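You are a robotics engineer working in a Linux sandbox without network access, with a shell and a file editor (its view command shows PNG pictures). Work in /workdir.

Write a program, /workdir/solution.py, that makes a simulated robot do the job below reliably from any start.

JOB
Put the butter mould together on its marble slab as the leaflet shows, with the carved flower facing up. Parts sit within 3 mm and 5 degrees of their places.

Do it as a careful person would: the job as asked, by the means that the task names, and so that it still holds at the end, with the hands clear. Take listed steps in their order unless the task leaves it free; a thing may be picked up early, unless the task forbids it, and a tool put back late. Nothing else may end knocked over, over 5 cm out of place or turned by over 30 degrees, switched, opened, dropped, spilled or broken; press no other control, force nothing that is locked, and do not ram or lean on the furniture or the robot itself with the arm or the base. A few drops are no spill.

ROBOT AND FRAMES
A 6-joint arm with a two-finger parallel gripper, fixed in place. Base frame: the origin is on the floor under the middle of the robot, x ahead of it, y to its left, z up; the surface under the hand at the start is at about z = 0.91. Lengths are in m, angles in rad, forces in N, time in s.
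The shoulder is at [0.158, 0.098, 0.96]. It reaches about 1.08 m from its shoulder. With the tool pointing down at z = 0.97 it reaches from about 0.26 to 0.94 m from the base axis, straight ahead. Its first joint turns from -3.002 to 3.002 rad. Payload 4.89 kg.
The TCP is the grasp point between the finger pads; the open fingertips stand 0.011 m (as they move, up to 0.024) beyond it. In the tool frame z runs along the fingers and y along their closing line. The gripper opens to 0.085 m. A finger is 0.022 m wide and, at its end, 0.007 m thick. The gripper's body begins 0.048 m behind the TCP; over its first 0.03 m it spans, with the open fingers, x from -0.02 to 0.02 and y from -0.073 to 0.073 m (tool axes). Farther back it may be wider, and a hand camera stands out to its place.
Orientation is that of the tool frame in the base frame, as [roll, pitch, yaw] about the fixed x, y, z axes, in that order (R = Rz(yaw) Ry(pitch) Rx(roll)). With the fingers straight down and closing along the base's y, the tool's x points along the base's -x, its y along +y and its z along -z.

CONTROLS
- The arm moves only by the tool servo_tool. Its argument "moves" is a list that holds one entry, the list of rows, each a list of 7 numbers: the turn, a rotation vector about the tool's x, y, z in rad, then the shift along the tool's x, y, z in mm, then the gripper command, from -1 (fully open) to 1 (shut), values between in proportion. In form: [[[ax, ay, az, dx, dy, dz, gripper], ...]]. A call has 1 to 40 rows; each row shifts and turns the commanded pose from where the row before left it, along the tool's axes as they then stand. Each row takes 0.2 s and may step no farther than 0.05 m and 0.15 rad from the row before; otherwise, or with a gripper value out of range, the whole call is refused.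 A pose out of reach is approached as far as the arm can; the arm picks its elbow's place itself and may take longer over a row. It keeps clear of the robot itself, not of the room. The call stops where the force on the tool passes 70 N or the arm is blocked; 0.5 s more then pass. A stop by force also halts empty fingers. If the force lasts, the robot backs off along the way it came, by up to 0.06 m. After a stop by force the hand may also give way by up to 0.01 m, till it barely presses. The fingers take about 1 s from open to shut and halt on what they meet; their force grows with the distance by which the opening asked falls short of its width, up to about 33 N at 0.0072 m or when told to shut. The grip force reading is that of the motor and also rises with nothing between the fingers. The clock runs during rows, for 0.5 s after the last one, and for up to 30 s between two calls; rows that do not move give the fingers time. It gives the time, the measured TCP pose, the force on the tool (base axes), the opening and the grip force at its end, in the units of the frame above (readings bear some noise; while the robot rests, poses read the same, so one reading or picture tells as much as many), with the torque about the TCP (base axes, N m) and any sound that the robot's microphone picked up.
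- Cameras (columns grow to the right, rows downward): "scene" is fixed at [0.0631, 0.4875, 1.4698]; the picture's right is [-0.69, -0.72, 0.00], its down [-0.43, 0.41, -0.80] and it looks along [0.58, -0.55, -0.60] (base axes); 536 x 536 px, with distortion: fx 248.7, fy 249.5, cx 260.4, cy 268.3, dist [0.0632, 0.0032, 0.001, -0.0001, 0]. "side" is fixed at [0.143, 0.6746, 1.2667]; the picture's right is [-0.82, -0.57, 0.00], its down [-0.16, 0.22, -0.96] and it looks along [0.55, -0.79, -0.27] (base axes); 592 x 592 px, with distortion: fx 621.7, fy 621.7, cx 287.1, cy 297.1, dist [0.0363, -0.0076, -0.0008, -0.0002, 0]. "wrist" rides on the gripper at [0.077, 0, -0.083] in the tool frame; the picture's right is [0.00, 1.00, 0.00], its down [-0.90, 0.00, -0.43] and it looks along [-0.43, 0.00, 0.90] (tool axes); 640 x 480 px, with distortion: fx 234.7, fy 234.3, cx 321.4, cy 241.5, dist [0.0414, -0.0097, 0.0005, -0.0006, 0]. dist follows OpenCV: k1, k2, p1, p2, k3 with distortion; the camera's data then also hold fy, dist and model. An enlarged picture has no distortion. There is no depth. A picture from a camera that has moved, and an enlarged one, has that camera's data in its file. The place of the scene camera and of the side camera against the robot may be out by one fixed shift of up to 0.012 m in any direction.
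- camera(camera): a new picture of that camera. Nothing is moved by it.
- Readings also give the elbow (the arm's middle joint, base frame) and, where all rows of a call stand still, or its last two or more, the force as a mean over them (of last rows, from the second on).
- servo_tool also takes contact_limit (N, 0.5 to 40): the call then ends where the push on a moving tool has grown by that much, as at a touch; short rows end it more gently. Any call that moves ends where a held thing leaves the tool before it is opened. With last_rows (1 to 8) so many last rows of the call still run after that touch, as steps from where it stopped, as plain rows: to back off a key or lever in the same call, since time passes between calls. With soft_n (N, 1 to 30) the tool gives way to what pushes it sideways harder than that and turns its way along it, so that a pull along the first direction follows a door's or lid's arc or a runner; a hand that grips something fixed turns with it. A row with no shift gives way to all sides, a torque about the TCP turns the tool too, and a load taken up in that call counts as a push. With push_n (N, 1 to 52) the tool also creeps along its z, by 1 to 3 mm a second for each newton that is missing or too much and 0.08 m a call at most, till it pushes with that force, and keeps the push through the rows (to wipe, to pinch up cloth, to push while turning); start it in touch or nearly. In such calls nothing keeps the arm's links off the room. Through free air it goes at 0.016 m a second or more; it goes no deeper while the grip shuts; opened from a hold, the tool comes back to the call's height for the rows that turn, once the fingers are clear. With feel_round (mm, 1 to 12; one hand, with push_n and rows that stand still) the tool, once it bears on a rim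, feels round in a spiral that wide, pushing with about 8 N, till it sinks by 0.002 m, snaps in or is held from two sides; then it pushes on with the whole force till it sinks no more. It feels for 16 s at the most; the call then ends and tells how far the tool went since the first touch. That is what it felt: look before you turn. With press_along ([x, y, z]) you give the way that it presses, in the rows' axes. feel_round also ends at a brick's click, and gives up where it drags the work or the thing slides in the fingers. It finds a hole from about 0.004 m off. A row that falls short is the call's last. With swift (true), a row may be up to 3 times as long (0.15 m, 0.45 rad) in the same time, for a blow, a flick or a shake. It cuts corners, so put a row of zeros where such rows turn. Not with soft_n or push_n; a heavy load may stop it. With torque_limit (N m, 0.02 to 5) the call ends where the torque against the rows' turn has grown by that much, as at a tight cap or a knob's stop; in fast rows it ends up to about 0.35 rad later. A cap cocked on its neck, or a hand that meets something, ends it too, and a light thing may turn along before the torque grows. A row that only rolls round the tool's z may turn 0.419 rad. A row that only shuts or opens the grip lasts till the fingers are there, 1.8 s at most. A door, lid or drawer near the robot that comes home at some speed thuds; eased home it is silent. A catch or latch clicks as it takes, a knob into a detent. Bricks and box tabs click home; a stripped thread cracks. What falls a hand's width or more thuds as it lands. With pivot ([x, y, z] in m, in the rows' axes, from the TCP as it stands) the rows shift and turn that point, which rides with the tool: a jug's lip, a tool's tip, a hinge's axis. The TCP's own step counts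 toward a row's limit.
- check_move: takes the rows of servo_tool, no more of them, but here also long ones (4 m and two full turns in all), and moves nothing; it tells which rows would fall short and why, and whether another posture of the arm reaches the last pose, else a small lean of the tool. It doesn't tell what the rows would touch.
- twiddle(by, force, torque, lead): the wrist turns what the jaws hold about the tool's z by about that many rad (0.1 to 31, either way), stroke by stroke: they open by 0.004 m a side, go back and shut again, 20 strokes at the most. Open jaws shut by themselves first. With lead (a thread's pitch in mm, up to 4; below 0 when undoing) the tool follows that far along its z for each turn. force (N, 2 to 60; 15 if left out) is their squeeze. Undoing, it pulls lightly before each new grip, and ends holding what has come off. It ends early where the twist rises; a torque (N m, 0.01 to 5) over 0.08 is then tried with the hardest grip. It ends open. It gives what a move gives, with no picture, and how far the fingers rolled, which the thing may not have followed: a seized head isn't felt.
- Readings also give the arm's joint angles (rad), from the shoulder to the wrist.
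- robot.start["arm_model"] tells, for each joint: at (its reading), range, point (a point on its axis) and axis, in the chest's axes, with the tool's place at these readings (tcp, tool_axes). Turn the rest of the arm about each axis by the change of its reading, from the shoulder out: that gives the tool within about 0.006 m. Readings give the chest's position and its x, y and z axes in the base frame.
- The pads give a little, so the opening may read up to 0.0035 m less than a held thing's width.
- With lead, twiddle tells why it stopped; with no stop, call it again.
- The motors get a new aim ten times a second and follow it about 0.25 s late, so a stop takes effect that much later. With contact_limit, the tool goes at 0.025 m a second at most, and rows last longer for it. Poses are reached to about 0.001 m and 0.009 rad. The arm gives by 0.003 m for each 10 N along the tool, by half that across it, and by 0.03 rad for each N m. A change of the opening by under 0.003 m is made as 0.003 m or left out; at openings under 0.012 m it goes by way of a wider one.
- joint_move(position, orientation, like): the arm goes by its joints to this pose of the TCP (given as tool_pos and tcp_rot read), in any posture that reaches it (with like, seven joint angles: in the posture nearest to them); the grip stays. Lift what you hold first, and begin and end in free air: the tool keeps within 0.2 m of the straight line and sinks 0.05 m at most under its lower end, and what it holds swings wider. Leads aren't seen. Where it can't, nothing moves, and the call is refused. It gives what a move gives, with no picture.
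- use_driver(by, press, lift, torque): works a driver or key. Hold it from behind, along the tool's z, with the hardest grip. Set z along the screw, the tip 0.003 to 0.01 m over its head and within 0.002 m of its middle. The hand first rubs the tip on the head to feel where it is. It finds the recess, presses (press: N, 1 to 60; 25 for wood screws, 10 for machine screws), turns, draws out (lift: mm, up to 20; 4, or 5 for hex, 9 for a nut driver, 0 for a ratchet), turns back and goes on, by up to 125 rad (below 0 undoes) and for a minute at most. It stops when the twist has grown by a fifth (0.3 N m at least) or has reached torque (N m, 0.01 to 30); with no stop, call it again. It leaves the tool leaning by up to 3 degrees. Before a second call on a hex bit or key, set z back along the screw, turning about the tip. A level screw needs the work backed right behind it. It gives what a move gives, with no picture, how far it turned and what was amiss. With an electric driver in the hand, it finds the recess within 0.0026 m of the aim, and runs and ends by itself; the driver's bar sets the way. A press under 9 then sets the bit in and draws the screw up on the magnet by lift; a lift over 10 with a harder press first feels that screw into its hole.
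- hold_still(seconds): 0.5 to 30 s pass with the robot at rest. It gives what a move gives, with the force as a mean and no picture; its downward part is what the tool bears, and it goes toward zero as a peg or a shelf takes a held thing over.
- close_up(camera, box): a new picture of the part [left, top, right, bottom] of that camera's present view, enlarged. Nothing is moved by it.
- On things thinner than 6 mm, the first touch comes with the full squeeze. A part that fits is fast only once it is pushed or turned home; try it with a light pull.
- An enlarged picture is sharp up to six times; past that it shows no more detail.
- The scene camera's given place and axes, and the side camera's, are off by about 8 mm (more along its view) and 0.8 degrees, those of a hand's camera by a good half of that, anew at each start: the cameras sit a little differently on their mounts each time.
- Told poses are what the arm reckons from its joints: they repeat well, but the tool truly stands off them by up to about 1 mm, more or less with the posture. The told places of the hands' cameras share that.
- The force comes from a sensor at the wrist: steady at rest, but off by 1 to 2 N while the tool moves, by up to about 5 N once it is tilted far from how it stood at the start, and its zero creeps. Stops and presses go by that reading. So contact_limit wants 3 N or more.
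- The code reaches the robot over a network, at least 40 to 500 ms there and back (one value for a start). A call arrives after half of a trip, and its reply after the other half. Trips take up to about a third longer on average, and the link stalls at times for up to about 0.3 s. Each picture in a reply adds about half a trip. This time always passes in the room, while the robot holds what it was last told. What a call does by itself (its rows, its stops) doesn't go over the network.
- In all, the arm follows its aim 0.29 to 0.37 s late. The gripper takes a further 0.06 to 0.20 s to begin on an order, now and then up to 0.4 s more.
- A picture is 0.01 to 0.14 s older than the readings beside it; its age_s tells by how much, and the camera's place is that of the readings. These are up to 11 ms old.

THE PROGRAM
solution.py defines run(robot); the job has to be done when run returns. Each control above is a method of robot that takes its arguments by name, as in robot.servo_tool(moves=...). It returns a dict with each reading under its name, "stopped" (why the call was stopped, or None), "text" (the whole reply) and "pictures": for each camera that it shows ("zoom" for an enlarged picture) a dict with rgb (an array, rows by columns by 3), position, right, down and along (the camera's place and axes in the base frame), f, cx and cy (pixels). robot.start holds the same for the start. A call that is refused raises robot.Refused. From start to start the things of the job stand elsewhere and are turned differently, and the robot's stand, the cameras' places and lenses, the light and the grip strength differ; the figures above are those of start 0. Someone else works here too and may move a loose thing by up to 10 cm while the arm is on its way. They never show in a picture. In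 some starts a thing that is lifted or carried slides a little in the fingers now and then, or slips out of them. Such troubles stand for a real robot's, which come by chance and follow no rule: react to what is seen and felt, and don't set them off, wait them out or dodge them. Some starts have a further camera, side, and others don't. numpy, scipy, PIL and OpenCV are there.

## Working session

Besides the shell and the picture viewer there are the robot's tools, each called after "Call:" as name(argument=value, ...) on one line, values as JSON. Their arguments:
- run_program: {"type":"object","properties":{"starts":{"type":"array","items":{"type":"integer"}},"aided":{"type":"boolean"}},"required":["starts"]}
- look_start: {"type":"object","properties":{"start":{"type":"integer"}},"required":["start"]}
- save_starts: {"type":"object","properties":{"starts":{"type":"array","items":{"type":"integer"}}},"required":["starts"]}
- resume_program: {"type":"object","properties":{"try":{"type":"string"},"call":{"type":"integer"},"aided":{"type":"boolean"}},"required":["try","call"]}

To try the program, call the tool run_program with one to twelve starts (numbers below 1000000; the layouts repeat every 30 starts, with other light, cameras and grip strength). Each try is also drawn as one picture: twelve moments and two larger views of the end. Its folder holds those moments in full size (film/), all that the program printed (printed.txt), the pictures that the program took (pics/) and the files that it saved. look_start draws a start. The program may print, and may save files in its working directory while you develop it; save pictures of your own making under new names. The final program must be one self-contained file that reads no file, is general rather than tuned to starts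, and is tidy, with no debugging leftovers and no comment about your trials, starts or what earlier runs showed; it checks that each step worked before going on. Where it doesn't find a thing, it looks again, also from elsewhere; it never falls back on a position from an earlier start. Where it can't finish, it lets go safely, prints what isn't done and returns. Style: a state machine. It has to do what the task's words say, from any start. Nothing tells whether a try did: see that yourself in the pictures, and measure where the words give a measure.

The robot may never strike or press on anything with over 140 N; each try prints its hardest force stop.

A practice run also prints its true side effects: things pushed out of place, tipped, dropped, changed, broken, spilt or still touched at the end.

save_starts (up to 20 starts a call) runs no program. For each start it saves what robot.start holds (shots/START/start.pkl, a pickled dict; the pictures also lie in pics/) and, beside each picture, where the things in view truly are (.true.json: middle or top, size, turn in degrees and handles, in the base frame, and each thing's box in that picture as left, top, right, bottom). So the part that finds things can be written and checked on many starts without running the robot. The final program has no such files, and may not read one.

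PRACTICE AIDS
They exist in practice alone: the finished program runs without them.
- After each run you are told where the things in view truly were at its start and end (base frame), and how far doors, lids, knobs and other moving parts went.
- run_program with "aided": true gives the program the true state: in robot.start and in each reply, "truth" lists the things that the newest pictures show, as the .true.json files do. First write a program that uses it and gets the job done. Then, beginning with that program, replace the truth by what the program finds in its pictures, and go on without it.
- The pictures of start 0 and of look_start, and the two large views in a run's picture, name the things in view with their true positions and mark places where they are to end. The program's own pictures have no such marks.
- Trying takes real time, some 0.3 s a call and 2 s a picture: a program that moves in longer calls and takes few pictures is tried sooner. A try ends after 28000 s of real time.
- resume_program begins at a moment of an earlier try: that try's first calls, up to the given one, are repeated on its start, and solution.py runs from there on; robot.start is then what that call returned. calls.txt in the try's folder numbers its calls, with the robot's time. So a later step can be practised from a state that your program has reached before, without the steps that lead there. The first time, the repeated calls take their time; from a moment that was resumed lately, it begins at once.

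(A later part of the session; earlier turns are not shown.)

```bash
cd /workdir && cat mk.sh && ./mk.sh && wc solution.py && awk 'length>120' solution.py | wc -l && ls src runs | head -150
```

```text
#!/bin/bash
cd /workdir; cat src/[a-g]_*.py $@ > solution.py; python3 -c "import ast;ast.parse(open('/workdir/solution.py').read())" && wc -l solution.py
1586 solution.py
 1586 10207 79930 solution.py
0
runs:
003_start0
004_start0
005_start0
006_start0
007_start2
007_start3
008_start0
008_start11
008_start12
008_start14
008_start15
008_start20
008_start22
008_start24
008_start25
008_start31
008_start4
008_start8
009_start0
010_start0
010_start3
011_start11
011_start12
011_start14
011_start15
011_start22
011_start24
011_start25
011_start31
011_start4
011_start8
012_start1
012_start5
013_start1
013_start14
013_start20
013_start5
014_start1
014_start14
014_start4
014_start5
015_start0
015_start14
015_start2
015_start3
015_start4
015_start5
015_start6
015_start7
016_start2
016_start5
017_start10
017_start11
017_start12
017_start2
017_start3
017_start6
017_start8
017_start9
018_start13
018_start15
018_start16
018_start17
018_start18
018_start19
018_start21
018_start6
019_start20
019_start21
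019_start22
019_start23
019_start24
019_start25
019_start26
019_start27
020_start22
021_start28
021_start29
021_start30
021_start32
021_start33
021_start34
021_start35
021_start37
022_start44
022_start46
022_start47
022_start48
022_start58
022_start59
023_start32
023_start44
023_start46
023_start58
023_start59
024_start60
024_start61
024_start62
024_start63
024_start64
024_start65
024_start66
024_start67
025_start68
025_start69
025_start70
025_start71
025_start72
025_start73
025_start74
025_start75
026_start76
026_start77
026_start78
026_start79
026_start80
026_start81
026_start82
026_start83
027_start76
028_start63
028_start75
028_start76
029_start63
029_start75

src:
a_base.py
b_shapes.py
c_arm.py
d_vision.py
e_find.py
f_plan.py
g_job.py
vis0.py
x_debug.py
x_drag.py
x_inspect.py
x_probe.py
x_stage.py
x_survey.py
xlib.py
```

```bash
cd /workdir && sed -n 1,420p solution.py
```

```text
"""Puts the butter mould together on its marble slab, in the leaflet's order.

The hand camera maps the counter, and models of the parts are fitted to the edges in its pictures. Each part is then
looked at closely, stood upright if it lies, lined up over its place by sight, lowered by feel and checked. After any
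trouble the hand puts down what it holds, and everything is looked at anew.
"""
import collections
import contextlib
import functools
import itertools

import cv2
import numpy as np
from scipy import ndimage
from scipy.optimize import least_squares
from scipy.spatial.transform import Rotation

MM = 0.001
DEG = np.pi / 180
X, Y, Z = np.eye(3)
inv = np.linalg.inv
norm = np.linalg.norm


# ---------------------------------------------------------------- poses (4 x 4 matrices)

def pose(place=(0, 0, 0), axes=np.eye(3)):
    T = np.eye(4)
    T[:3, :3], T[:3, 3] = axes, place
    return T


def shift(vector):
    return pose(vector)


def turn(vector):
    return pose(axes=cv2.Rodrigues(np.asarray(vector, float))[0])


def about(point, rotation):
    return shift(point) @ turn(rotation) @ shift(-np.asarray(point))


def from_six(six):
    return shift(six[:3]) @ turn(six[3:6])


def to_six(T):
    return np.r_[T[:3, 3], Rotation.from_matrix(T[:3, :3]).as_rotvec()]


def apply(T, points):
    return points @ T[:3, :3].T + T[:3, 3]


def apart(A, B):
    """Distance and angle between two poses."""
    six = to_six(inv(A) @ B)
    return norm(six[:3]), norm(six[3:])


def blend(A, B, share):
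    return A @ from_six(share * to_six(inv(A) @ B))


DOWN = turn(np.pi * Y)


# ---------------------------------------------------------------- shapes

def mirrored(box, *axes):
    """A box (x from, x to, y from, y to, z from, z to, in mm) and its mirror images."""
    boxes = [np.array(box, float).reshape(3, 2)]
    for axis in axes:
        boxes += [b * (1 - 2 * np.eye(3)[axis])[:, None] for b in boxes]
    return [b.ravel() for b in boxes]


def ring(radius, height, upper, lower):
    """Edge points round the z axis (mm), between two faces whose normals rise by so many degrees."""
    rows = []
    for angle in np.linspace(0, 2 * np.pi, round(np.pi * radius), endpoint=False):
        out = np.cos(angle) * X + np.sin(angle) * Y
        faces = [np.cos(rise * DEG) * out + np.sin(rise * DEG) * Z for rise in (upper, lower)]
        rows.append(np.hstack([(radius * out + height * Z) * MM, np.cross(Z, out), *faces, True]))
    return rows


class Shape:
    """A union of boxes, with points along its outer edges. Round bits get boxes too, but only rings as edges."""

    def __init__(self, boxes, round_bits=(), rings=(), spacing=2, rounding=0.8):
        self.rounding = rounding * MM
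        corners = np.array([*boxes, *round_bits], float).reshape(-1, 3, 2) * MM
        self.low, self.high = corners.min(2), corners.max(2)
        self.size = self.high.max(0) - self.low.min(0)
        self.middle = (self.high.max(0) + self.low.min(0)) / 2
        rows = list(rings)
        for index, (low, high) in enumerate(zip(self.low, self.high)):
            for along, a, b in ((X, Y, Z), (Y, Z, X), (Z, X, Y)):
                count = max(2, round((high - low) @ along / (spacing * MM)))
                shares = (np.arange(count)[:, None] + 0.5) / count - 0.5
                for u, v in ((a, b), (a, -b), (-a, b), (-a, -b)):
                    points = (low + high) / 2 + (high - low) * (shares * along + (u + v) / 2)
                    outer = np.all([self.distance(points + 1e-5 * d) > 0 for d in (u - v, v - u, u + v)], 0)
                    rows += [np.r_[p, along, u, v, index < len(boxes)] for p in points[outer]]
        rows = np.array(rows)
        self.skin = rows[:, :3]
        self.points, self.tangents, self.faces_a, self.faces_b = np.split(rows[rows[:, 12] > 0, :12], 4, 1)
        self.round = np.arange(len(self.points)) < len(rings)

    def distance(self, points):
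        """Signed distance from the shape."""
        gap = np.maximum(self.low - points[:, None], points[:, None] - self.high)
        return (norm(np.maximum(gap, 0), axis=2) + np.minimum(gap.max(2), 0)).min(1)

    def entry(self, starts, rays):
        """After how many of their lengths some rays run into the shape."""
        a, b = ((corners - starts[:, None]) / (rays[:, None] + 1e-12) for corners in (self.low, self.high))
        enter, leave = np.minimum(a, b).max(2), np.maximum(a, b).min(2)
        return np.where((enter < leave) & (leave > 0), enter, np.inf).min(1)

    def hides(self, points, eye):
        return self.entry(points, eye - points) < 1


def fingertip(opening):
    """How far the fingertips stand beyond the TCP."""
    return np.sqrt(0.0575 ** 2 - (opening / 2 - 0.0057) ** 2) - 0.033


@functools.lru_cache(None)
def gripper(opening_mm):
    """The hand in the tool frame."""
    half, tip = opening_mm / 2, fingertip(opening_mm * MM) / MM
    boxes = [(-19.5, 19.5, -22, 22, -62, -48), (-19.5, 19.5, -43, 43, -100, -62), (-38, 38, -38, 38, -290, -100),
             (-55, -30, -16, 16, -122, -82), (38, 98, -15, 15, -128, -83)]
    boxes += mirrored((-11, 11, half, half + 7, tip - 6, tip), 1)
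    boxes += mirrored((-11, 11, half, half + 13.5, tip - 37, tip - 6), 1)
    boxes += mirrored((-14, 14, half + 1, half + 31, tip - 55, tip - 37), 1)
    links = (((half + 8, tip - 52), (13, -70)), ((half + 26, tip - 55), (58 + half / 10, -64 - half / 2)))
    for start, end in links:
        for y, z in np.linspace(start, end, 4):
            boxes += mirrored((-19.5, 19.5, y - 7, y + 7, z - 7, z + 7), 1)
    return Shape(boxes, spacing=7)


GROOVE = 12
SLAB = Shape([(-95, 95, -65, 65, -28, -GROOVE), (-49.5, 49.5, -25.5, 25.5, -GROOVE, 0),
              *mirrored((-95, 95, 38.5, 65, -GROOVE, 0), 1), *mirrored((68.5, 95, -38.5, 38.5, -GROOVE, 0), 0),
              *mirrored((60.5, 68.5, -25.5, 25.5, -GROOVE, 0), 0)], mirrored((27, 33, -3, 3, 0, 8), 0), rounding=0)
BLOCK = Shape([(-49, 49, -25, 25, 0, 18)])
LONG_WALL = Shape([(-68, 68, -1, 6, 0, 66), (-49.5, 49.5, -6, -1, 0, 66), *mirrored((60.5, 68, -6, -1, 0, 66), 0),
                   (-45, 45, 6, 11, 46, 50)])
SHORT_WALL = Shape([(-30.5, 30.5, -5, 5, 0, 66)])
COLLAR = Shape([*mirrored((-81, 81, 39, 51, 0, 16), 1), *mirrored((69, 81, -39, 39, 0, 16), 0)])
PRESSER = Shape([(-48.5, 48.5, -24.5, 24.5, 0, 12)],
                [(-9, 9, -9, 9, 12, 60), (-17, 17, -17, 17, 60, 78), (-8, 8, -8, 8, 78, 84)],
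                ring(10.3, 84.6, 90, 47) + ring(16.6, 78.9, 47, 10))
LEAFLET = Shape([(0, 120, -165, 165, 0, 305)], spacing=100)  # with the space behind it


# ---------------------------------------------------------------- the arm

class Trouble(Exception):
    """A step did not work out; the state machine decides how to go on."""


class Kinematics:
    """The arm's joints, from the model that the robot gives."""

    MARGINS = np.array([0.1, 0.1, 0.3, 0.15, 0.1, 0.1])

    def __init__(self, start):
        model = start["arm_model"]
        self.used = norm(model["axis"], axis=1) > 0.5
        self.axes, self.points, self.zero, self.limits = (
            np.array(model[key])[self.used] for key in ("axis", "point", "at", "range"))
        self.chest = pose(start["chest position"], np.transpose(start["chest axes"]))
        self.tool = pose(model["tcp"], Rotation.from_matrix(np.transpose(model["tool_axes"])).as_matrix())
        self.spare_shoulder(True)

    def spare_shoulder(self, near):
        """Limits the first joint so that the shoulder does not swing into the edge of a counter that is near."""
        self.limits[0, 0] = (-0.92 if near else -np.pi / 2) - self.MARGINS[0]

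    def forward(self, joints):
        """The tool's pose, and each joint's axis and a point on it."""
        T, axes, points = self.chest, [], []
        for axis, point, angle in zip(self.axes, self.points, joints - self.zero):
            axes.append(T[:3, :3] @ axis)
            points.append(apply(T, point))
            T = T @ shift(point) @ turn(axis * angle) @ shift(-point)
        return T @ self.tool, np.array(axes), np.array(points)

    def solve(self, goal, joints, care=1.0):
        """Joint angles for a tool pose, well inside their ranges, or None."""
        joints = joints.copy()
        for _ in range(40):
            T, axes, points = self.forward(joints)
            error = np.r_[goal[:3, 3] - T[:3, 3], to_six(goal @ inv(T))[3:]]
            if norm(error) < 2e-4:
                joints[-1] = (joints[-1] + np.pi) % (2 * np.pi) - np.pi
                room = np.minimum(joints - self.limits[:, 0], self.limits[:, 1] - joints)
                by_post = points[2, 0] < 0.03 and points[2, 1] < 0.05 * care - 0.095  # the elbow, behind on the right
                free = (room > care * self.MARGINS).all() and np.sin(joints[4]) > care * 0.35 and not by_post
                return joints if free else None
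            J = np.c_[np.cross(axes, T[:3, 3] - points), axes].T
            step = np.linalg.solve(J.T @ J + 1e-4 * np.eye(6), J.T @ error)
            joints += step / max(1, np.abs(step[:-1]).max() / 0.3)
            joints[2] = max(joints[2], 0.15)  # the elbow stays up
        return None


class Arm:
    """Moves the tool along lists of poses and keeps the newest readings."""

    def __init__(self, robot):
        self.robot = robot
        self.kinematics = Kinematics(robot.start)
        self.note(robot.start)
        self.aim = self.pose
        self.opening = self.width

    def note(self, reply):
        self.reply = reply
        self.pose = pose(reply["tool_pos"], Rotation.from_euler("xyz", reply["tcp_rot"]).as_matrix())
        self.joints = np.array(reply["joint angles"])[self.kinematics.used]
        self.width = reply["width"]
        self.force = np.array(reply.get("mean force", reply["wrist_force"]))

    def follow(self, poses, **options):
        """Runs one row for each pose; tells whether all of them ran."""
        grip = float(np.clip(1 - 2 * self.opening / 0.085, -1, 1))
        for first in range(0, len(poses), 40):
            rows = []
            for T in poses[first:first + 40]:
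                six = to_six(inv(self.aim) @ T)
                rows.append([*six[3:].tolist(), *(six[:3] / MM).tolist(), grip])
                self.aim = T
            self.note(self.robot.servo_tool(moves=[rows], **options))
            if self.reply["stopped"] or "out of reach" in self.reply["text"]:
                self.aim = self.pose
                return False
        self.aim = blend(self.aim, self.pose, 0.4)
        return True

    @staticmethod
    def line(start, goal, step):
        distance, angle = apart(start, goal)
        count = int(max(distance / step, angle / 0.12)) + 1
        return [blend(start, goal, (k + 1) / count) for k in range(count)]

    def slide(self, goal, step=0.02, **options):
        return self.follow(self.line(self.aim, goal, step) + [goal], **options)

    def sweep(self, start, start_joints, goal, goal_joints, step):
        """Poses on the way that the joints take, drawn to a straight line where the arm reaches that."""
        distance = norm(goal[:3, 3] - start[:3, 3])
        count = int(1.3 * max(distance / step, np.abs(goal_joints - start_joints).sum() / 0.2)) + 2
        shares = np.linspace(0, 1, count + 1)
        shares = 0.5 * shares + 0.25 * (1 - np.cos(np.pi * shares))
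        joints = start_joints + shares[:, None] * (goal_joints - start_joints)
        curved = [self.kinematics.forward(angles)[0] for angles in joints]
        first, last = inv(curved[0]) @ start, inv(curved[-1]) @ goal
        curved = [T @ blend(first, last, s) for s, T in zip(shares, curved)]
        straight = [pose((1 - s) * start[:3, 3] + s * goal[:3, 3], T[:3, :3]) for s, T in zip(shares, curved)]
        reached = all(self.kinematics.solve(T, angles, 0.6) is not None for T, angles in zip(straight[1:], joints[1:]))
        return (straight if reached else curved)[1:]

    def path(self, corners, step):
        """Poses from the present aim through some corners, or None if one of these is out of reach."""
        poses, joints = [self.aim], self.joints
        for corner in corners:
            reached = self.kinematics.solve(corner, joints, 0.7)
            if reached is None:
                return None
            if max(apart(poses[-1], corner)) > 1e-3:
                poses += self.sweep(poses[-1], joints, corner, reached, step)
            joints = reached
        return poses[1:] + [corners[-1]]

    def swing(self, corners, step=0.04):
        """Goes through some corners. Where it is stopped, it backs off a little the way it came."""
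        poses = [self.aim]
        for T in self.path(corners, step):
            poses += self.line(poses[-1], T, 0.045)
        if self.follow(poses[1:]):
            return True
        passed = np.argmin([np.dot(apart(self.pose, T), (1, 0.2)) for T in poses])
        self.slide(poses[max(passed - 3, 0)])
        return False

    def set_fingers(self, opening, rows=3):
        self.opening = opening
        self.follow([self.aim] * rows)


# ---------------------------------------------------------------- pictures and pose fitting

COUNTER = 0.91
BOARD, RAILS = 10 * MM, 27 * MM  # tops of the boards, and of the rails that hide a standing wall's foot
WHITE = 210.0
Fit = collections.namedtuple("Fit", "pose share evidence")


def camera_pose(picture):
    axes = np.transpose([picture["right"], picture["down"], picture["along"]])
    return pose(picture["position"], Rotation.from_matrix(axes).as_matrix())


class Mount:
    """Where the hand camera sits on the tool, as told and how far it truly is off that, and its white."""

    def __init__(self, told):
        self.told, self.error, self.white = told, np.eye(4), np.full(3, WHITE)

    def balance(self, views):
        colours = np.concatenate([view.rgb[::2, ::2][view.free[::2, ::2] > 0] for view in views])
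        bright = whiteness(colours) > np.percentile(whiteness(colours), 99)
        self.white = self.white * np.median(colours[bright], 0) / WHITE


class View:
    """A picture of the hand camera without distortion, with a mask of what the hand leaves free."""

    def __init__(self, picture, mount, width):
        self.mount, self.told = mount, camera_pose(picture)
        self.focal = np.array([picture["f"], picture.get("fy", picture["f"])])
        self.centre = np.array([picture["cx"], picture["cy"]])
        rgb = (picture["rgb"] * (WHITE / mount.white)).astype(np.float32)
        valid = np.ones(rgb.shape[:2], np.float32)
        if "dist" in picture:
            K = np.vstack([np.c_[np.diag(self.focal), self.centre], Z])
            rgb, valid = (cv2.undistort(image, K, np.array(picture["dist"], float)) for image in (rgb, valid))
        self.rgb = cv2.GaussianBlur(rgb, (0, 0), 0.7)
        hand = self.cover(gripper(round(width / MM)), self.tool)
        self.free = cv2.erode(((valid > 0.99) & ~hand).astype(np.uint8), np.ones((5, 5), np.uint8))

    @property
    def pose(self):
        return self.told @ self.mount.error

    @property
    def tool(self):
        return self.told @ inv(self.mount.told)

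    def cover(self, shape, T):
        """The pixels that a shape takes up."""
        mask = np.zeros(self.rgb.shape[:2], np.uint8)
        for low, high in zip(shape.low, shape.high):
            corners = apply(inv(self.pose) @ T, np.array(list(itertools.product(*zip(low, high)))))
            if corners[:, 2].min() > 0.01:
                cv2.fillConvexPoly(mask, cv2.convexHull(self.pixels(corners).astype(np.int32)), 1)
        return mask > 0

    def pixels(self, points):
        """Pixels of points in the camera's frame."""
        return points[..., :2] / np.maximum(points[..., 2:], 0.005) * self.focal + self.centre

    def project(self, points):
        return self.pixels(apply(inv(self.pose), points))

    @staticmethod
    def sample(image, pixels):
        pixels = np.atleast_3d(pixels).astype(np.float32) if pixels.ndim == 3 else pixels[None].astype(np.float32)
        return cv2.remap(image, pixels[..., 0], pixels[..., 1], cv2.INTER_LINEAR)


def ramp(values, low, high):
    return np.clip((values - low) / (high - low), 0, 1)


def woodiness(rgb):
    return rgb[..., 0] + 0.3 * rgb[..., 1] - 1.3 * rgb[..., 2]


def whiteness(rgb):
    return rgb.min(-1)


class Edges:
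    """Where a shape's edges show in a picture, looked for near where a pose puts them."""

    def __init__(self, view, shape, T, reach, others=(), rough=False):
        self.view, self.count = view, 0
        to_camera, eye = inv(view.pose) @ T, apply(inv(T), view.pose[:3, 3])
        outward = shape.faces_a + shape.faces_b
        rays = eye - shape.points
        facing = np.sum([(rays * faces).sum(1) > 0 for faces in (shape.faces_a, shape.faces_b)], 0)
        outline = (facing == 1) | shape.round
        if shape is SLAB:
            outline |= shape.points[:, 2] > -1e-6
        seen = (facing > 0) & ~shape.hides(shape.points + 1e-4 * outward, eye) & (outline | (not rough))
        if shape in (LONG_WALL, SHORT_WALL) and apply(T, shape.middle)[2] > COUNTER + RAILS:
            seen &= apply(T, shape.points)[:, 2] > COUNTER + RAILS
        for other, place in others:
            between = inv(place) @ T
            seen[seen] = ~other.hides(apply(between, (shape.points + 3e-4 * outward)[seen]), apply(between, eye))
        bulge = np.where(outline[:, None], np.cross(shape.tangents, rays), outward)
        bulge *= (np.sign((bulge * outward).sum(1)) / (norm(bulge, axis=1) + 1e-12))[:, None]
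        points = shape.points + shape.rounding * (bulge - outward)
        pixels = view.pixels(apply(to_camera, points))
        along = view.pixels(apply(to_camera, points + 1e-4 * shape.tangents)) - pixels
        length = norm(along, axis=1) + 1e-12
        along /= length[:, None]
        normals = np.c_[-along[:, 1], along[:, 0]]
        out = view.pixels(apply(to_camera, points + 1e-4 * outward)) - pixels
        normals *= np.where((out * normals).sum(1) < 0, -1, 1)[:, None]
        self.scale = view.focal[0] / norm(eye - shape.middle)
        reach = max(2.0, reach * self.scale)
        for side in (-2, 2):
            seen &= view.sample(view.free, pixels + side * normals)[0] > 0
        self.points, self.outline = points[seen], outline[seen]
        self.normals, pixels, along = normals[seen], pixels[seen], along[seen]
        self.dense = np.minimum(length[seen] * 2 * MM / 1e-4 / 3, 1)
        self.count = len(self.points)
        if not self.count:
            return
```

```bash
cd /workdir && sed -n 420,860p solution.py
```

```text
            return
        steps = np.arange(-np.ceil(reach) - 1, np.ceil(reach) + 1.1, 0.5)
        across = pixels[:, None] + self.normals[:, None] * steps[None, :, None]
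        colours = np.mean([view.sample(view.rgb, across + k * along[:, None]) for k in (-1.5, 0, 1.5)], 0)
        tone = whiteness(colours) if shape is SLAB else woodiness(colours)
        falling = tone[:, :-2] - tone[:, 2:]
        slope = falling if rough else norm(colours[:, 2:] - colours[:, :-2], axis=2)
        slope = slope * (view.sample(view.free, across)[:, 1:-1] > 0)
        steps, rows = steps[2:-2], np.arange(self.count)
        peaks = np.where((slope[:, 1:-1] >= slope[:, :-2]) & (slope[:, 1:-1] >= slope[:, 2:]), slope[:, 1:-1], 0)
        best = np.argmax(peaks * np.exp(-0.5 * (steps / reach) ** 2), 1)
        before, at, after = (slope[rows, best + k] for k in range(3))
        self.offsets = steps[best] + 0.25 * (before - after) / np.minimum(before - 2 * at + after, -1e-6)
        self.strength = peaks[rows, best]
        self.offsets[self.strength <= 0] = 0
        self.falling = falling[rows, best + 1]
        self.found = pixels + self.normals * self.offsets[:, None]
        self.weights = self.dense * np.clip((self.strength - 3) / 15, 0, 1) * np.where(self.outline, 1, 0.3)

    def misses(self, T):
        """Pixel distances between the edges found and those of a pose."""
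        return ((self.view.project(apply(T, self.points)) - self.found) * self.normals).sum(1)

    def hits(self, T):
        """Whether each edge shows where a pose puts it."""
        plain = np.where(self.outline & (self.falling > 3), 1, ramp(self.strength, 6, 16))
        return plain * (np.abs(self.misses(T)) < max(1.2, 0.9 * MM * self.scale))


def descend(groups, misses, size, spread, softness):
    """Robust least squares for a few numbers with a normal prior around zero."""
    weights = np.concatenate([g.weights for g in groups])
    x = np.zeros(size)
    for _ in range(6):
        r = misses(x)
        J = np.transpose([(misses(x + 1e-6 * e) - r) / 1e-6 for e in np.eye(size)])
        w = weights / (1 + (r / softness) ** 2) / (4 * softness) ** 2
        x -= np.linalg.solve(J.T @ (J * w[:, None]) + np.diag(spread[0] ** -2.0),
                             J.T @ (w * r) + (x + spread[1]) / spread[0] ** 2)
    return x


def fit(shape, guess, views, spread, reach=6 * MM, others=(), frame=None):
    """The pose near a guess that best explains the pictures, and the share of its outline that shows there.

    spread: how far the guess may be off, as shift and turn in a frame (by default the base's axes).
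    """
    frame = shift(apply(guess, shape.middle)) if frame is None else frame
    six = np.zeros(6)

    def moved(x):
        return frame @ from_six(x) @ inv(frame) @ guess

    reaches = [reach]
    while reaches[-1] > 1.5 * MM:
        reaches.append(0.6 * reaches[-1])
    for reach in reaches + [1 * MM]:
        groups = [Edges(view, shape, moved(six), reach, others, rough=reach > 1.5 * MM) for view in views]
        groups = [g for g in groups if g.count]
        if not groups:
            return Fit(guess, 0.0, 0.0)
        softness = np.concatenate([np.full(g.count, max(0.5, reach * g.scale / 4)) for g in groups])
        six += descend(groups, lambda x: np.concatenate([g.misses(moved(six + x)) for g in groups]), 6,
                       (np.array(spread), six), softness)
    T = moved(six)
    hit, dense, outline = (np.concatenate(column) for column in zip(*((g.hits(T), g.dense, g.outline) for g in groups)))
    return Fit(T, (dense * outline) @ hit / (dense @ outline + 10), dense @ (hit - 0.4))


def settle(view, shape, held, pads):
    """A held part's pose in the tool frame after sinking and swinging between the pads, told by its cross edges."""
    edges = Edges(view, shape, view.tool @ held, MM)
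    across = np.abs(edges.normals[:, 1]) > 0.9
    if not across.any():
        return held
    change = view.rgb[:-4] - view.rgb[4:]
    plain, fading = ramp(norm(change, axis=2), 3, 12), ramp(woodiness(change), 3, 12)
    images = [ndimage.maximum_filter(np.pad(image, ((2, 2), (0, 0))), (3, 1)) * view.free
              for image in (plain, (plain + fading) / 2, (plain + ramp(-woodiness(change), 3, 12)) / 2)]
    kinds = np.where(edges.outline, np.where(edges.normals[:, 1] > 0, 1, 2), 0)[across]
    slides = np.array(list(itertools.product(np.arange(0, 10.1, 0.5), np.arange(-30, 30.1, 0.5))))
    down = -view.tool[2, :3] * (1 - Y)
    poses = [shift(sink * MM * down) @ about(pads, swing * DEG * Y) @ held for sink, swing in slides]
    pixels = view.project(np.array([apply(view.tool @ T, edges.points[across]) for T in poses]))
    scores = np.choose(kinds, [view.sample(image, pixels) for image in images]).mean(1)
    size = norm(slides, axis=1)
    best = np.argmax(scores - 0.06 * np.minimum(size, 2.5) - 0.004 * size)
    return poses[best] if size[best] > 1.2 else held


def calibrate(mount, slab, views):
    """Finds the camera's error and the slab's pose from pictures of the slab from several sides."""
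    loose = [0.02] * 3 + [0.05] * 3
    seen = [inv(view.pose) @ fit(SLAB, slab, [view], loose, 14 * MM).pose for view in views]
    lever = np.repeat([1, 0.1], 3) / MM

    def misfit(x):
        return np.concatenate([lever * to_six(inv(slab @ from_six(x[6:])) @ view.told @ from_six(x[:6]) @ T)
                               for view, T in zip(views, seen)] + [x[:6] * np.repeat([20, 10], 3)])

    result = least_squares(misfit, np.r_[to_six(mount.error), np.zeros(6)], loss="soft_l1", f_scale=0.3, x_scale=MM)
    mount.error = from_six(result.x[:6])
    return slab @ from_six(result.x[6:]), np.abs(result.fun).max() * MM


# ---------------------------------------------------------------- finding things on the counter

CELL = 2 * MM
GRID = np.stack(np.meshgrid(np.arange(0.24, 1.1, CELL), np.arange(-0.6, 0.56, CELL), 0, indexing="ij"), -1)[:, :, 0]
UP_X, UP_Y, UP_Z = turn(-np.pi / 2 * Y), turn(-np.pi / 2 * X), np.eye(4)


def marble(rgb):
    return ramp(whiteness(rgb) / WHITE, 0.55, 0.8)


def pale(rgb):
    red, green, blue = cv2.split(rgb)
    return ramp((green - blue) / WHITE, 0.08, 0.18) * ramp(green / (red + 1), 0.7, 0.79)


def brown(rgb):
    red, green, blue = cv2.split(rgb)
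    return ramp((green - blue) / WHITE, 0.06, 0.11) * ramp(green / (red + 1), 0.8, 0.75)


LOOKS = {SLAB: (marble, [UP_Z]), BLOCK: (brown, [UP_Z, UP_Y, UP_X]), COLLAR: (brown, [UP_Z]), PRESSER: (pale, [UP_Z]),
         LONG_WALL: (pale, [UP_Z, UP_Y, UP_X]), SHORT_WALL: (pale, [UP_Z, UP_Y, UP_X]), LEAFLET: (pale, [])}


def from_above(views, images, offset):
    """For each cell of the shifted grid: the sum of what the images show there, and how many show it."""
    total = count = 0
    for view, image in zip(views, images):
        pixels = view.project(GRID + offset)
        seen = view.sample(view.free, pixels)
        total, count = total + view.sample(image, pixels) * seen, count + seen
    return total, count


def standing(shape, rotation):
    """A shape turned, with its middle over the origin and its foot at height zero."""
    T = rotation @ shift(-shape.middle)
    return shift(-apply(T, shape.skin)[:, 2].min() * Z) @ T


def candidates(shape, views, floors):
    """Rough poses at which the pictures agree on a top face of the shape's outline and colour, best first."""
    colour, rests = LOOKS[shape]
    images, found = [colour(view.rgb) for view in views], []
    for rest in (standing(shape, rotation) for rotation in rests):
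        top = apply(rest, shape.points[~shape.round])[:, 2].max()
        half = int(norm(apply(rest, shape.points)[:, :2], axis=1).max() / CELL) + 5
        patch = np.mgrid[-half:half + 1, -half:half + 1, :1].reshape(3, -1).T * CELL + (top - MM) * Z
        face = (shape.distance(apply(inv(rest), patch)) < 0).reshape(2 * half + 1, -1)
        rim = ndimage.binary_dilation(face, iterations=4) & ~ndimage.binary_dilation(face)
        kernel = (face / face.sum() - rim / rim.sum()).astype(np.float32)
        angles = np.arange(0, 180, 5)
        kernels = [cv2.warpAffine(kernel, cv2.getRotationMatrix2D((half, half), float(a), 1), kernel.shape)
                   for a in angles]
        for floor in floors:
            total, count = from_above(views, images, (floor + top) * Z)
            layer = ((total / (count + 0.3)) ** 2).astype(np.float32)
            scores = np.array([cv2.filter2D(layer, -1, k) for k in kernels])
            best = scores.max(0)
            for i, j in np.argwhere((best == ndimage.maximum_filter(best, 11)) & (best > 0.15)):
                yaw = angles[scores[:, i, j].argmax()] * DEG
                found.append((best[i, j], shift(GRID[i, j] + floor * Z) @ turn(yaw * Z) @ rest))
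    return [T for _, T in sorted(found, key=lambda item: -item[0])]


class Sketch:
    """The edges round a colour in one view, sorted by direction, for trying many poses of a shape at once."""

    WAYS = 12

    def __init__(self, view, colour, others):
        self.view, self.colour = view, colour(view.rgb)
        self.depth = np.pad(9.0 * view.free[1:-1, 1:-1], 1)  # how far each pixel sees past the other things
        self.fresh = self.colour * view.free  # the colour, fainter where other things account for it
        for shape, T in others:
            cover, camera = view.cover(shape, T), inv(T) @ view.pose
            rays = np.c_[(np.argwhere(cover)[:, ::-1] - view.centre) / view.focal, np.ones(cover.sum())]
            self.depth[cover] = np.minimum(self.depth[cover], shape.entry(camera[None, :3, 3], rays @ camera[:3, :3].T))
            if LOOKS[shape][0] is colour:
                self.fresh[cover] = 0.6 * (self.colour * view.free)[cover]
        right, down = (np.int16(cv2.Sobel(view.rgb[..., 0], -1, *order)) for order in ((1, 0), (0, 1)))
        edges = cv2.Canny(right, down, 30, 60, L2gradient=True) * view.free > 0
        edges &= ndimage.maximum_filter(self.colour, 5) > 0.4
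        slants = [np.abs(np.sin(np.arctan2(right, -down) - k * np.pi / self.WAYS)) for k in range(self.WAYS)]
        self.distances = np.array([cv2.distanceTransform(np.uint8(~edges | (slant > 0.3)), cv2.DIST_L2, 3).ravel()
                                   for slant in slants])

    def index(self, points):
        height, width = self.depth.shape
        pixels = np.clip(self.view.pixels(points) + 0.5, 0, [width - 1, height - 1]).astype(np.int32)
        return pixels[..., 1] * width + pixels[..., 0]

    def match(self, shape, poses, inside, reach):
        """For each pose: how well the shape's edges and colour are met, and how much of it is in sight."""
        pick = np.linspace(0, len(shape.points) - 1, 60).astype(int)
        to_camera = inv(self.view.pose) @ poses
        axes, places = to_camera[:, :3, :3].transpose(0, 2, 1), to_camera[:, None, :3, 3]
        points, along, body = shape.points[pick] @ axes + places, shape.tangents[pick] @ axes, inside @ axes + places
        seen = np.any([(faces[pick] @ axes * points).sum(2) < 0 for faces in (shape.faces_a, shape.faces_b)], 0)
        on_edge, on_body = self.index(points), self.index(body)
        seen &= points[..., 2] < self.depth.flat[on_edge] + 3 * MM
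        way = along[..., :2] * points[..., 2:] - points[..., :2] * along[..., 2:]
        way = np.round(np.arctan2(way[..., 1], way[..., 0]) / np.pi * self.WAYS).astype(int) % self.WAYS
        miss = np.maximum(self.distances[way, on_edge] - 0.7, 0) * points[..., 2] / self.view.focal[0]
        wrong = (body[..., 2] < self.depth.flat[on_body]) * np.maximum(0.5 - self.colour.flat[on_body], 0)
        return np.array([(seen / (1 + (miss / reach) ** 2)).mean(1) - wrong.mean(1), seen.mean(1)])


def coloured_space(sketches, cells, others):
    """For each cell: how well the views agree on the colour there; -1 inside other things."""
    sums = sum(View.sample(np.float32(np.dstack([sketch.fresh, sketch.view.free])),
                           sketch.view.project(cells.reshape(len(cells), -1, 3))) for sketch in sketches)
    space = ndimage.gaussian_filter(((sums[..., 0] / (sums[..., 1] + 0.7)) ** 2).reshape(cells.shape[:3]), 0.6)
    for shape, T in others:
        distance = norm((cells[:, :, :1] - apply(T, shape.middle)) * (1 - Z), axis=3)
        near = (space > 0.02) & (distance < norm(shape.size) / 2)
        space[near] = np.where(shape.distance(apply(inv(T), cells[near])) < -MM, -1, space[near])
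    return space


def fittest(poses, scores, count):
    """Indices of the best poses, with no more than a sixth of them from one patch of the counter."""
    crowds, kept = collections.Counter(), []
    for index in np.argsort(-scores):
        patch = tuple(poses[index, :2, 3] // 0.1)
        crowds[patch] += 1
        if crowds[patch] < count / 6 and len(kept) < count:
            kept.append(index)
    return kept


def tumbled(shape, views, others):
    """Rough poses, tilted any way, that fit the colour and the edges in the pictures, best first: a random search."""
    random, step = np.random.default_rng(0), 2 * CELL
    cells = GRID[::2, ::2, None] + (COUNTER + np.arange(0, 0.16, step))[:, None] * Z
    sketches = [Sketch(view, LOOKS[shape][0], others) for view in views]
    space = coloured_space(sketches, cells, others)
    lattice = np.mgrid[-14:15, -14:15, -14:15].reshape(3, -1).T * 7 * MM
    depth = shape.distance(lattice + shape.middle)
    inside, around = (random.choice(lattice[mask], 120) for mask in (depth < -MM, np.abs(depth - 9 * MM) < 4 * MM))

    def score(poses, reach):
        points = np.vstack([inside, around]) @ poses[:, :3, :3].transpose(0, 2, 1) + poses[:, None, :3, 3]
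        values = ndimage.map_coordinates(space, np.moveaxis((points - cells[0, 0, 0]) / step, 2, 0), order=0)
        met, seen = sum(sketch.match(shape, poses @ shift(-shape.middle), inside[:20] + shape.middle, reach)
                        for sketch in sketches)
        return values[:, :120].mean(1) - np.maximum(values[:, 120:], 0).mean(1) + 3 * met / (seen + 1)

    def stack(places, turns):
        poses = np.tile(np.eye(4), (len(places), 1, 1))
        poses[:, :3, :3], poses[:, :3, 3] = turns.as_matrix(), places
        return poses

    chances = np.maximum(space - ndimage.uniform_filter(np.maximum(space, 0), 9), 1e-9).ravel().astype(float) ** 2
    turns = Rotation.from_quat(random.normal(size=(16000, 4)))
    places = random.choice(cells.reshape(-1, 3), len(turns), p=chances / chances.sum())
    poses = stack(places - turns.apply(random.choice(inside, len(turns))), turns)
    for count, size in zip(np.geomspace(2500, 100, 10), np.geomspace(1, 0.15, 10)):
        scores = score(poses, size * 8 * MM)
        kept = fittest(poses, scores, count)
        poses, scores = poses[kept], scores[kept]
        for _ in range(8):
            steps = random.normal(0, size, (2, len(poses), 3)) * (random.random((2, len(poses), 3)) < 0.6)
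            moved = poses @ stack(6 * MM * steps[0], Rotation.from_rotvec(0.25 * steps[1]))
            trials = score(moved, size * 8 * MM)
            poses[trials > scores], scores = moved[trials > scores], np.maximum(trials, scores)
    found = []
    for T in poses[np.argsort(-scores)] @ shift(-shape.middle):
        if all(shape.distance(apply(inv(other) @ T, shape.skin[::9])).max() > 5 * MM for other in found):
            found.append(T)
            yield T


LOOKALIKES = {LONG_WALL: [about(0.033 * Z, np.pi * axis) for axis in (X, Y, Z)],
              SHORT_WALL: [about(0.033 * Z, np.pi / 2 * Y)]}
ROUGH, FINE = [0.01] * 3 + [0.15] * 3, [MM] * 3 + [0.01] * 3


def identify(shape, guess, views, others, reach):
    """Like fit, but also tries poses that look much alike, and sets a nearly level pose level."""
    def best_of(fits):
        return max(fits, key=lambda f: f.evidence - 70 * (shape is LONG_WALL and f.pose[2, 2] < -0.7))

    best = fit(shape, guess, views, ROUGH, reach, others)
    if best.share < 0.85:
        middle = apply(best.pose, shape.middle)
        jolts = [shift(rise * MM * Z) for rise in (0, 6, -6)] + [about(middle, 0.15 * axis) for axis in (X, -X, Y, -Y)]
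        best = best_of([best] + [fit(shape, jolt @ best.pose, views, ROUGH, 5 * MM, others) for jolt in jolts])
    alike = [best.pose @ T for T in LOOKALIKES.get(shape, [])]
    best = best_of([best] + [fit(shape, T, views, ROUGH, 5 * MM, others) for T in alike])
    tilt = np.cross(best.pose[:3, :3] @ up_axis(best.pose), Z)
    if norm(tilt) > 14 * DEG:
        return best
    level = about(apply(best.pose, shape.middle), tilt) @ best.pose
    level = fit(shape, level, views, ROUGH[:3] + [1e-4, 1e-4, 0.1], 2 * MM + 0.02 * norm(tilt), others)
    return level if norm(tilt) < 3 * DEG or level.evidence > 0.95 * best.evidence else best


def flower_sign(T, views):
    """Above zero where the block's upper face shows the flower's dark petals, below zero where it is plain."""
    circle = np.array([[np.cos(a), np.sin(a), 0] for a in np.arange(8) * np.pi / 4])
    circles = [apply(T, (radius * circle + 18 * Z) * MM) for radius in (10.5, 17)]
    sign = 0
    for view in views:
        if apply(inv(T), view.pose[:3, 3])[2] > 0.06:
            petals, wood = (np.median(view.sample(view.rgb, view.project(points))[..., 0]) for points in circles)
            sign += 0.72 - petals / wood if wood else 0
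    return sign


def up_axis(T):
    """A thing's own axis that points up."""
    axis = np.abs(T[2, :3]).argmax()
    return np.eye(3)[axis] * np.sign(T[2, axis])


def gap(shape, T, other, place, within=0.03):
    """The distance between two shapes, as far as it is within some range; below zero they overlap."""
    between = inv(place) @ T
    if norm(apply(between, shape.middle) - other.middle) > (norm(shape.size) + norm(other.size)) / 2 + within:
        return within
    return min(other.distance(apply(between, shape.skin)).min(), shape.distance(apply(inv(between), other.skin)).min())


def search(shape, views, count, others, hints=(), doubts=(), thorough=False):
    """Fits for up to so many things of a shape that stand clear of those already found.

    Hints are poses worth trying, doubts are points where a closer look showed nothing. A thorough search also finds
    what has fallen: things that lie on others or lean against them.
    """
    def clear(T, things=others):
        return all(other.distance(apply(inv(place) @ T, core(shape))).min() > 0 for other, place in things)

    def rank(seen):
        return -seen.evidence * 0.5 ** sum(norm(apply(seen.pose, shape.middle) - point) < 0.03 for point in doubts)

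    floors = COUNTER + np.array([0, 10, 20, 30, 45, 62, 82] if thorough else [0, 10]) * MM
    guesses = itertools.islice(filter(clear, candidates(shape, views, floors)), 8 * count)
    fits = [fit(shape, T, views, ROUGH, 8 * MM, others) for T in guesses]
    fits += [fit(shape, T, views, FINE, 2 * MM, others) for T in hints]
    if thorough:
        guesses = itertools.islice(filter(clear, tumbled(shape, views, others)), 20)
        fits += [fit(shape, T, views, ROUGH, reach, others) for T in guesses for reach in (2 * MM, 6 * MM)]
    found = []
    for best in sorted(fits, key=rank):
        taken = [(shape, seen.pose) for seen in found]
        if len(found) < count and best.share > 0.45 and best.evidence > 10 and clear(best.pose, [*others, *taken]):
            best = identify(shape, best.pose, views, others, 4 * MM)
            if thorough or shape is SLAB or best.share > 0.68:
                found.append(best)
    return found


def core(shape):
    """Points a little inside a shape's edges."""
    return shape.points - 4 * MM * (shape.faces_a + shape.faces_b)


def find_leaflet(views):
    """The pose at which the pictures agree on the print of a sheet that leans away from the robot."""
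    lean, scores = turn(29.5 * DEG * Y), []
    prints = [np.clip(green - cv2.GaussianBlur(green, (0, 0), 4), -12, 12) for green in (v.rgb[..., 1] for v in views)]
    for length in np.arange(0.035, 0.27, 0.035):
        total, squares = (from_above(views, images, COUNTER * Z + length * lean[:3, 2])[0]
                          for images in (prints, np.square(prints)))
        scores.append(ndimage.uniform_filter(total ** 2 - squares, (1, 150)))
    return shift(GRID.reshape(-1, 3)[np.median(scores, 0).argmax()] + COUNTER * Z) @ lean


def counter_wood(rgb):
    red, green, blue = cv2.split(rgb / WHITE)
    return (green < 0.85 * red) & (green - blue < 0.085) & (green < 0.5)


def counter_is_near(views):
    """Whether the counter's edge lies within the swing of the shoulder."""
    wood, count = from_above(views, [np.float32(counter_wood(view.rgb)) for view in views], COUNTER * Z)
    strip = (GRID[..., 0] < 0.3) & (np.abs(GRID[..., 1]) < 0.3) & (count > 0.5)
    return not strip.any() or np.mean(wood[strip] > 0.5) > 0.3


class Ground:
    """A map of the counter: where it is bare, where boards lie on it, and where tall things stand."""

    TOP = COUNTER + 0.23

    def __init__(self, views, things, leaflet):
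        kinds = []
        for view in views:
            red, green, blue = cv2.split(view.rgb / WHITE)
            unknown = ~ndimage.binary_dilation(np.any([view.cover(*thing) for thing in things], 0), iterations=4)
            board, wood = (blue > 1.15 * red + 0.01) & (green < 0.55), counter_wood(view.rgb)
            other = self.closed(self.opened(unknown & ~board & ~wood & (green > 0.13), 3) & (view.free > 0), 33)
            kinds.append(np.float32([unknown & wood & ~other, unknown & board, other, ~other, other]))
        wood, board, foot, low, other = (from_above(views, images, (COUNTER + level) * Z)[0]
                                         for images, level in zip(zip(*kinds), (0, 0, 0, 0.06, 0.06)))
        board = self.closed(self.opened(board > np.maximum(wood, 0.5), 5), 21)
        self.bare = self.opened(self.closed(wood > 0.5, 5) & ~board, 5)
        self.level = COUNTER + BOARD * ndimage.binary_dilation(board, iterations=2)
        self.leaflet = leaflet
        ahead, aside, _ = np.moveaxis(GRID - self.leaflet[:3, 3], 2, 0)
        tall = (foot > 2 * wood + 0.5) & (other > 2 * low) & ~board & np.maximum.accumulate(self.bare, 0)
        tall = self.opened(self.closed(tall, 7) & ((ahead < -0.045) | (np.abs(aside) > 0.165)), 21)
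        self.room = (ndimage.distance_transform_edt(~tall) - ndimage.distance_transform_edt(tall)) * CELL - 10 * MM

    @staticmethod
    def closed(mask, size):
        return ndimage.minimum_filter(ndimage.maximum_filter(mask, size), size)

    @staticmethod
    def opened(mask, size):
        return ndimage.maximum_filter(ndimage.minimum_filter(mask, size), size)

    @staticmethod
    def cells(points):
        index = np.round((points[:, :2] - GRID[0, 0, :2]) / CELL).astype(int)
        return tuple(np.clip(index, 0, np.array(GRID.shape[:2]) - 1).T)

    def height(self, points):
        return points[:, 2] - self.level[self.cells(points)]

    def distance(self, points):
        """How far points are from the tall things."""
        gaps = np.c_[self.room[self.cells(points)], points[:, 2] - self.TOP]
        upright = norm(np.maximum(gaps, 0), axis=1) + np.minimum(gaps.max(1), 0)
        return np.minimum(upright, LEAFLET.distance(apply(inv(self.leaflet), points)))


# ---------------------------------------------------------------- grips and ways

Grip = collections.namedtuple("Grip", "tool width opening")
Place = collections.namedtuple("Place", "name shape pose entry home drop", defaults=[7 * MM, 0])
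HALF_TURN = turn(np.pi * Z)
KNOB = 74 * Z  # the middle of the presser's knob, in mm
RELEASE = 7 * MM  # how much the fingers open to let go
```

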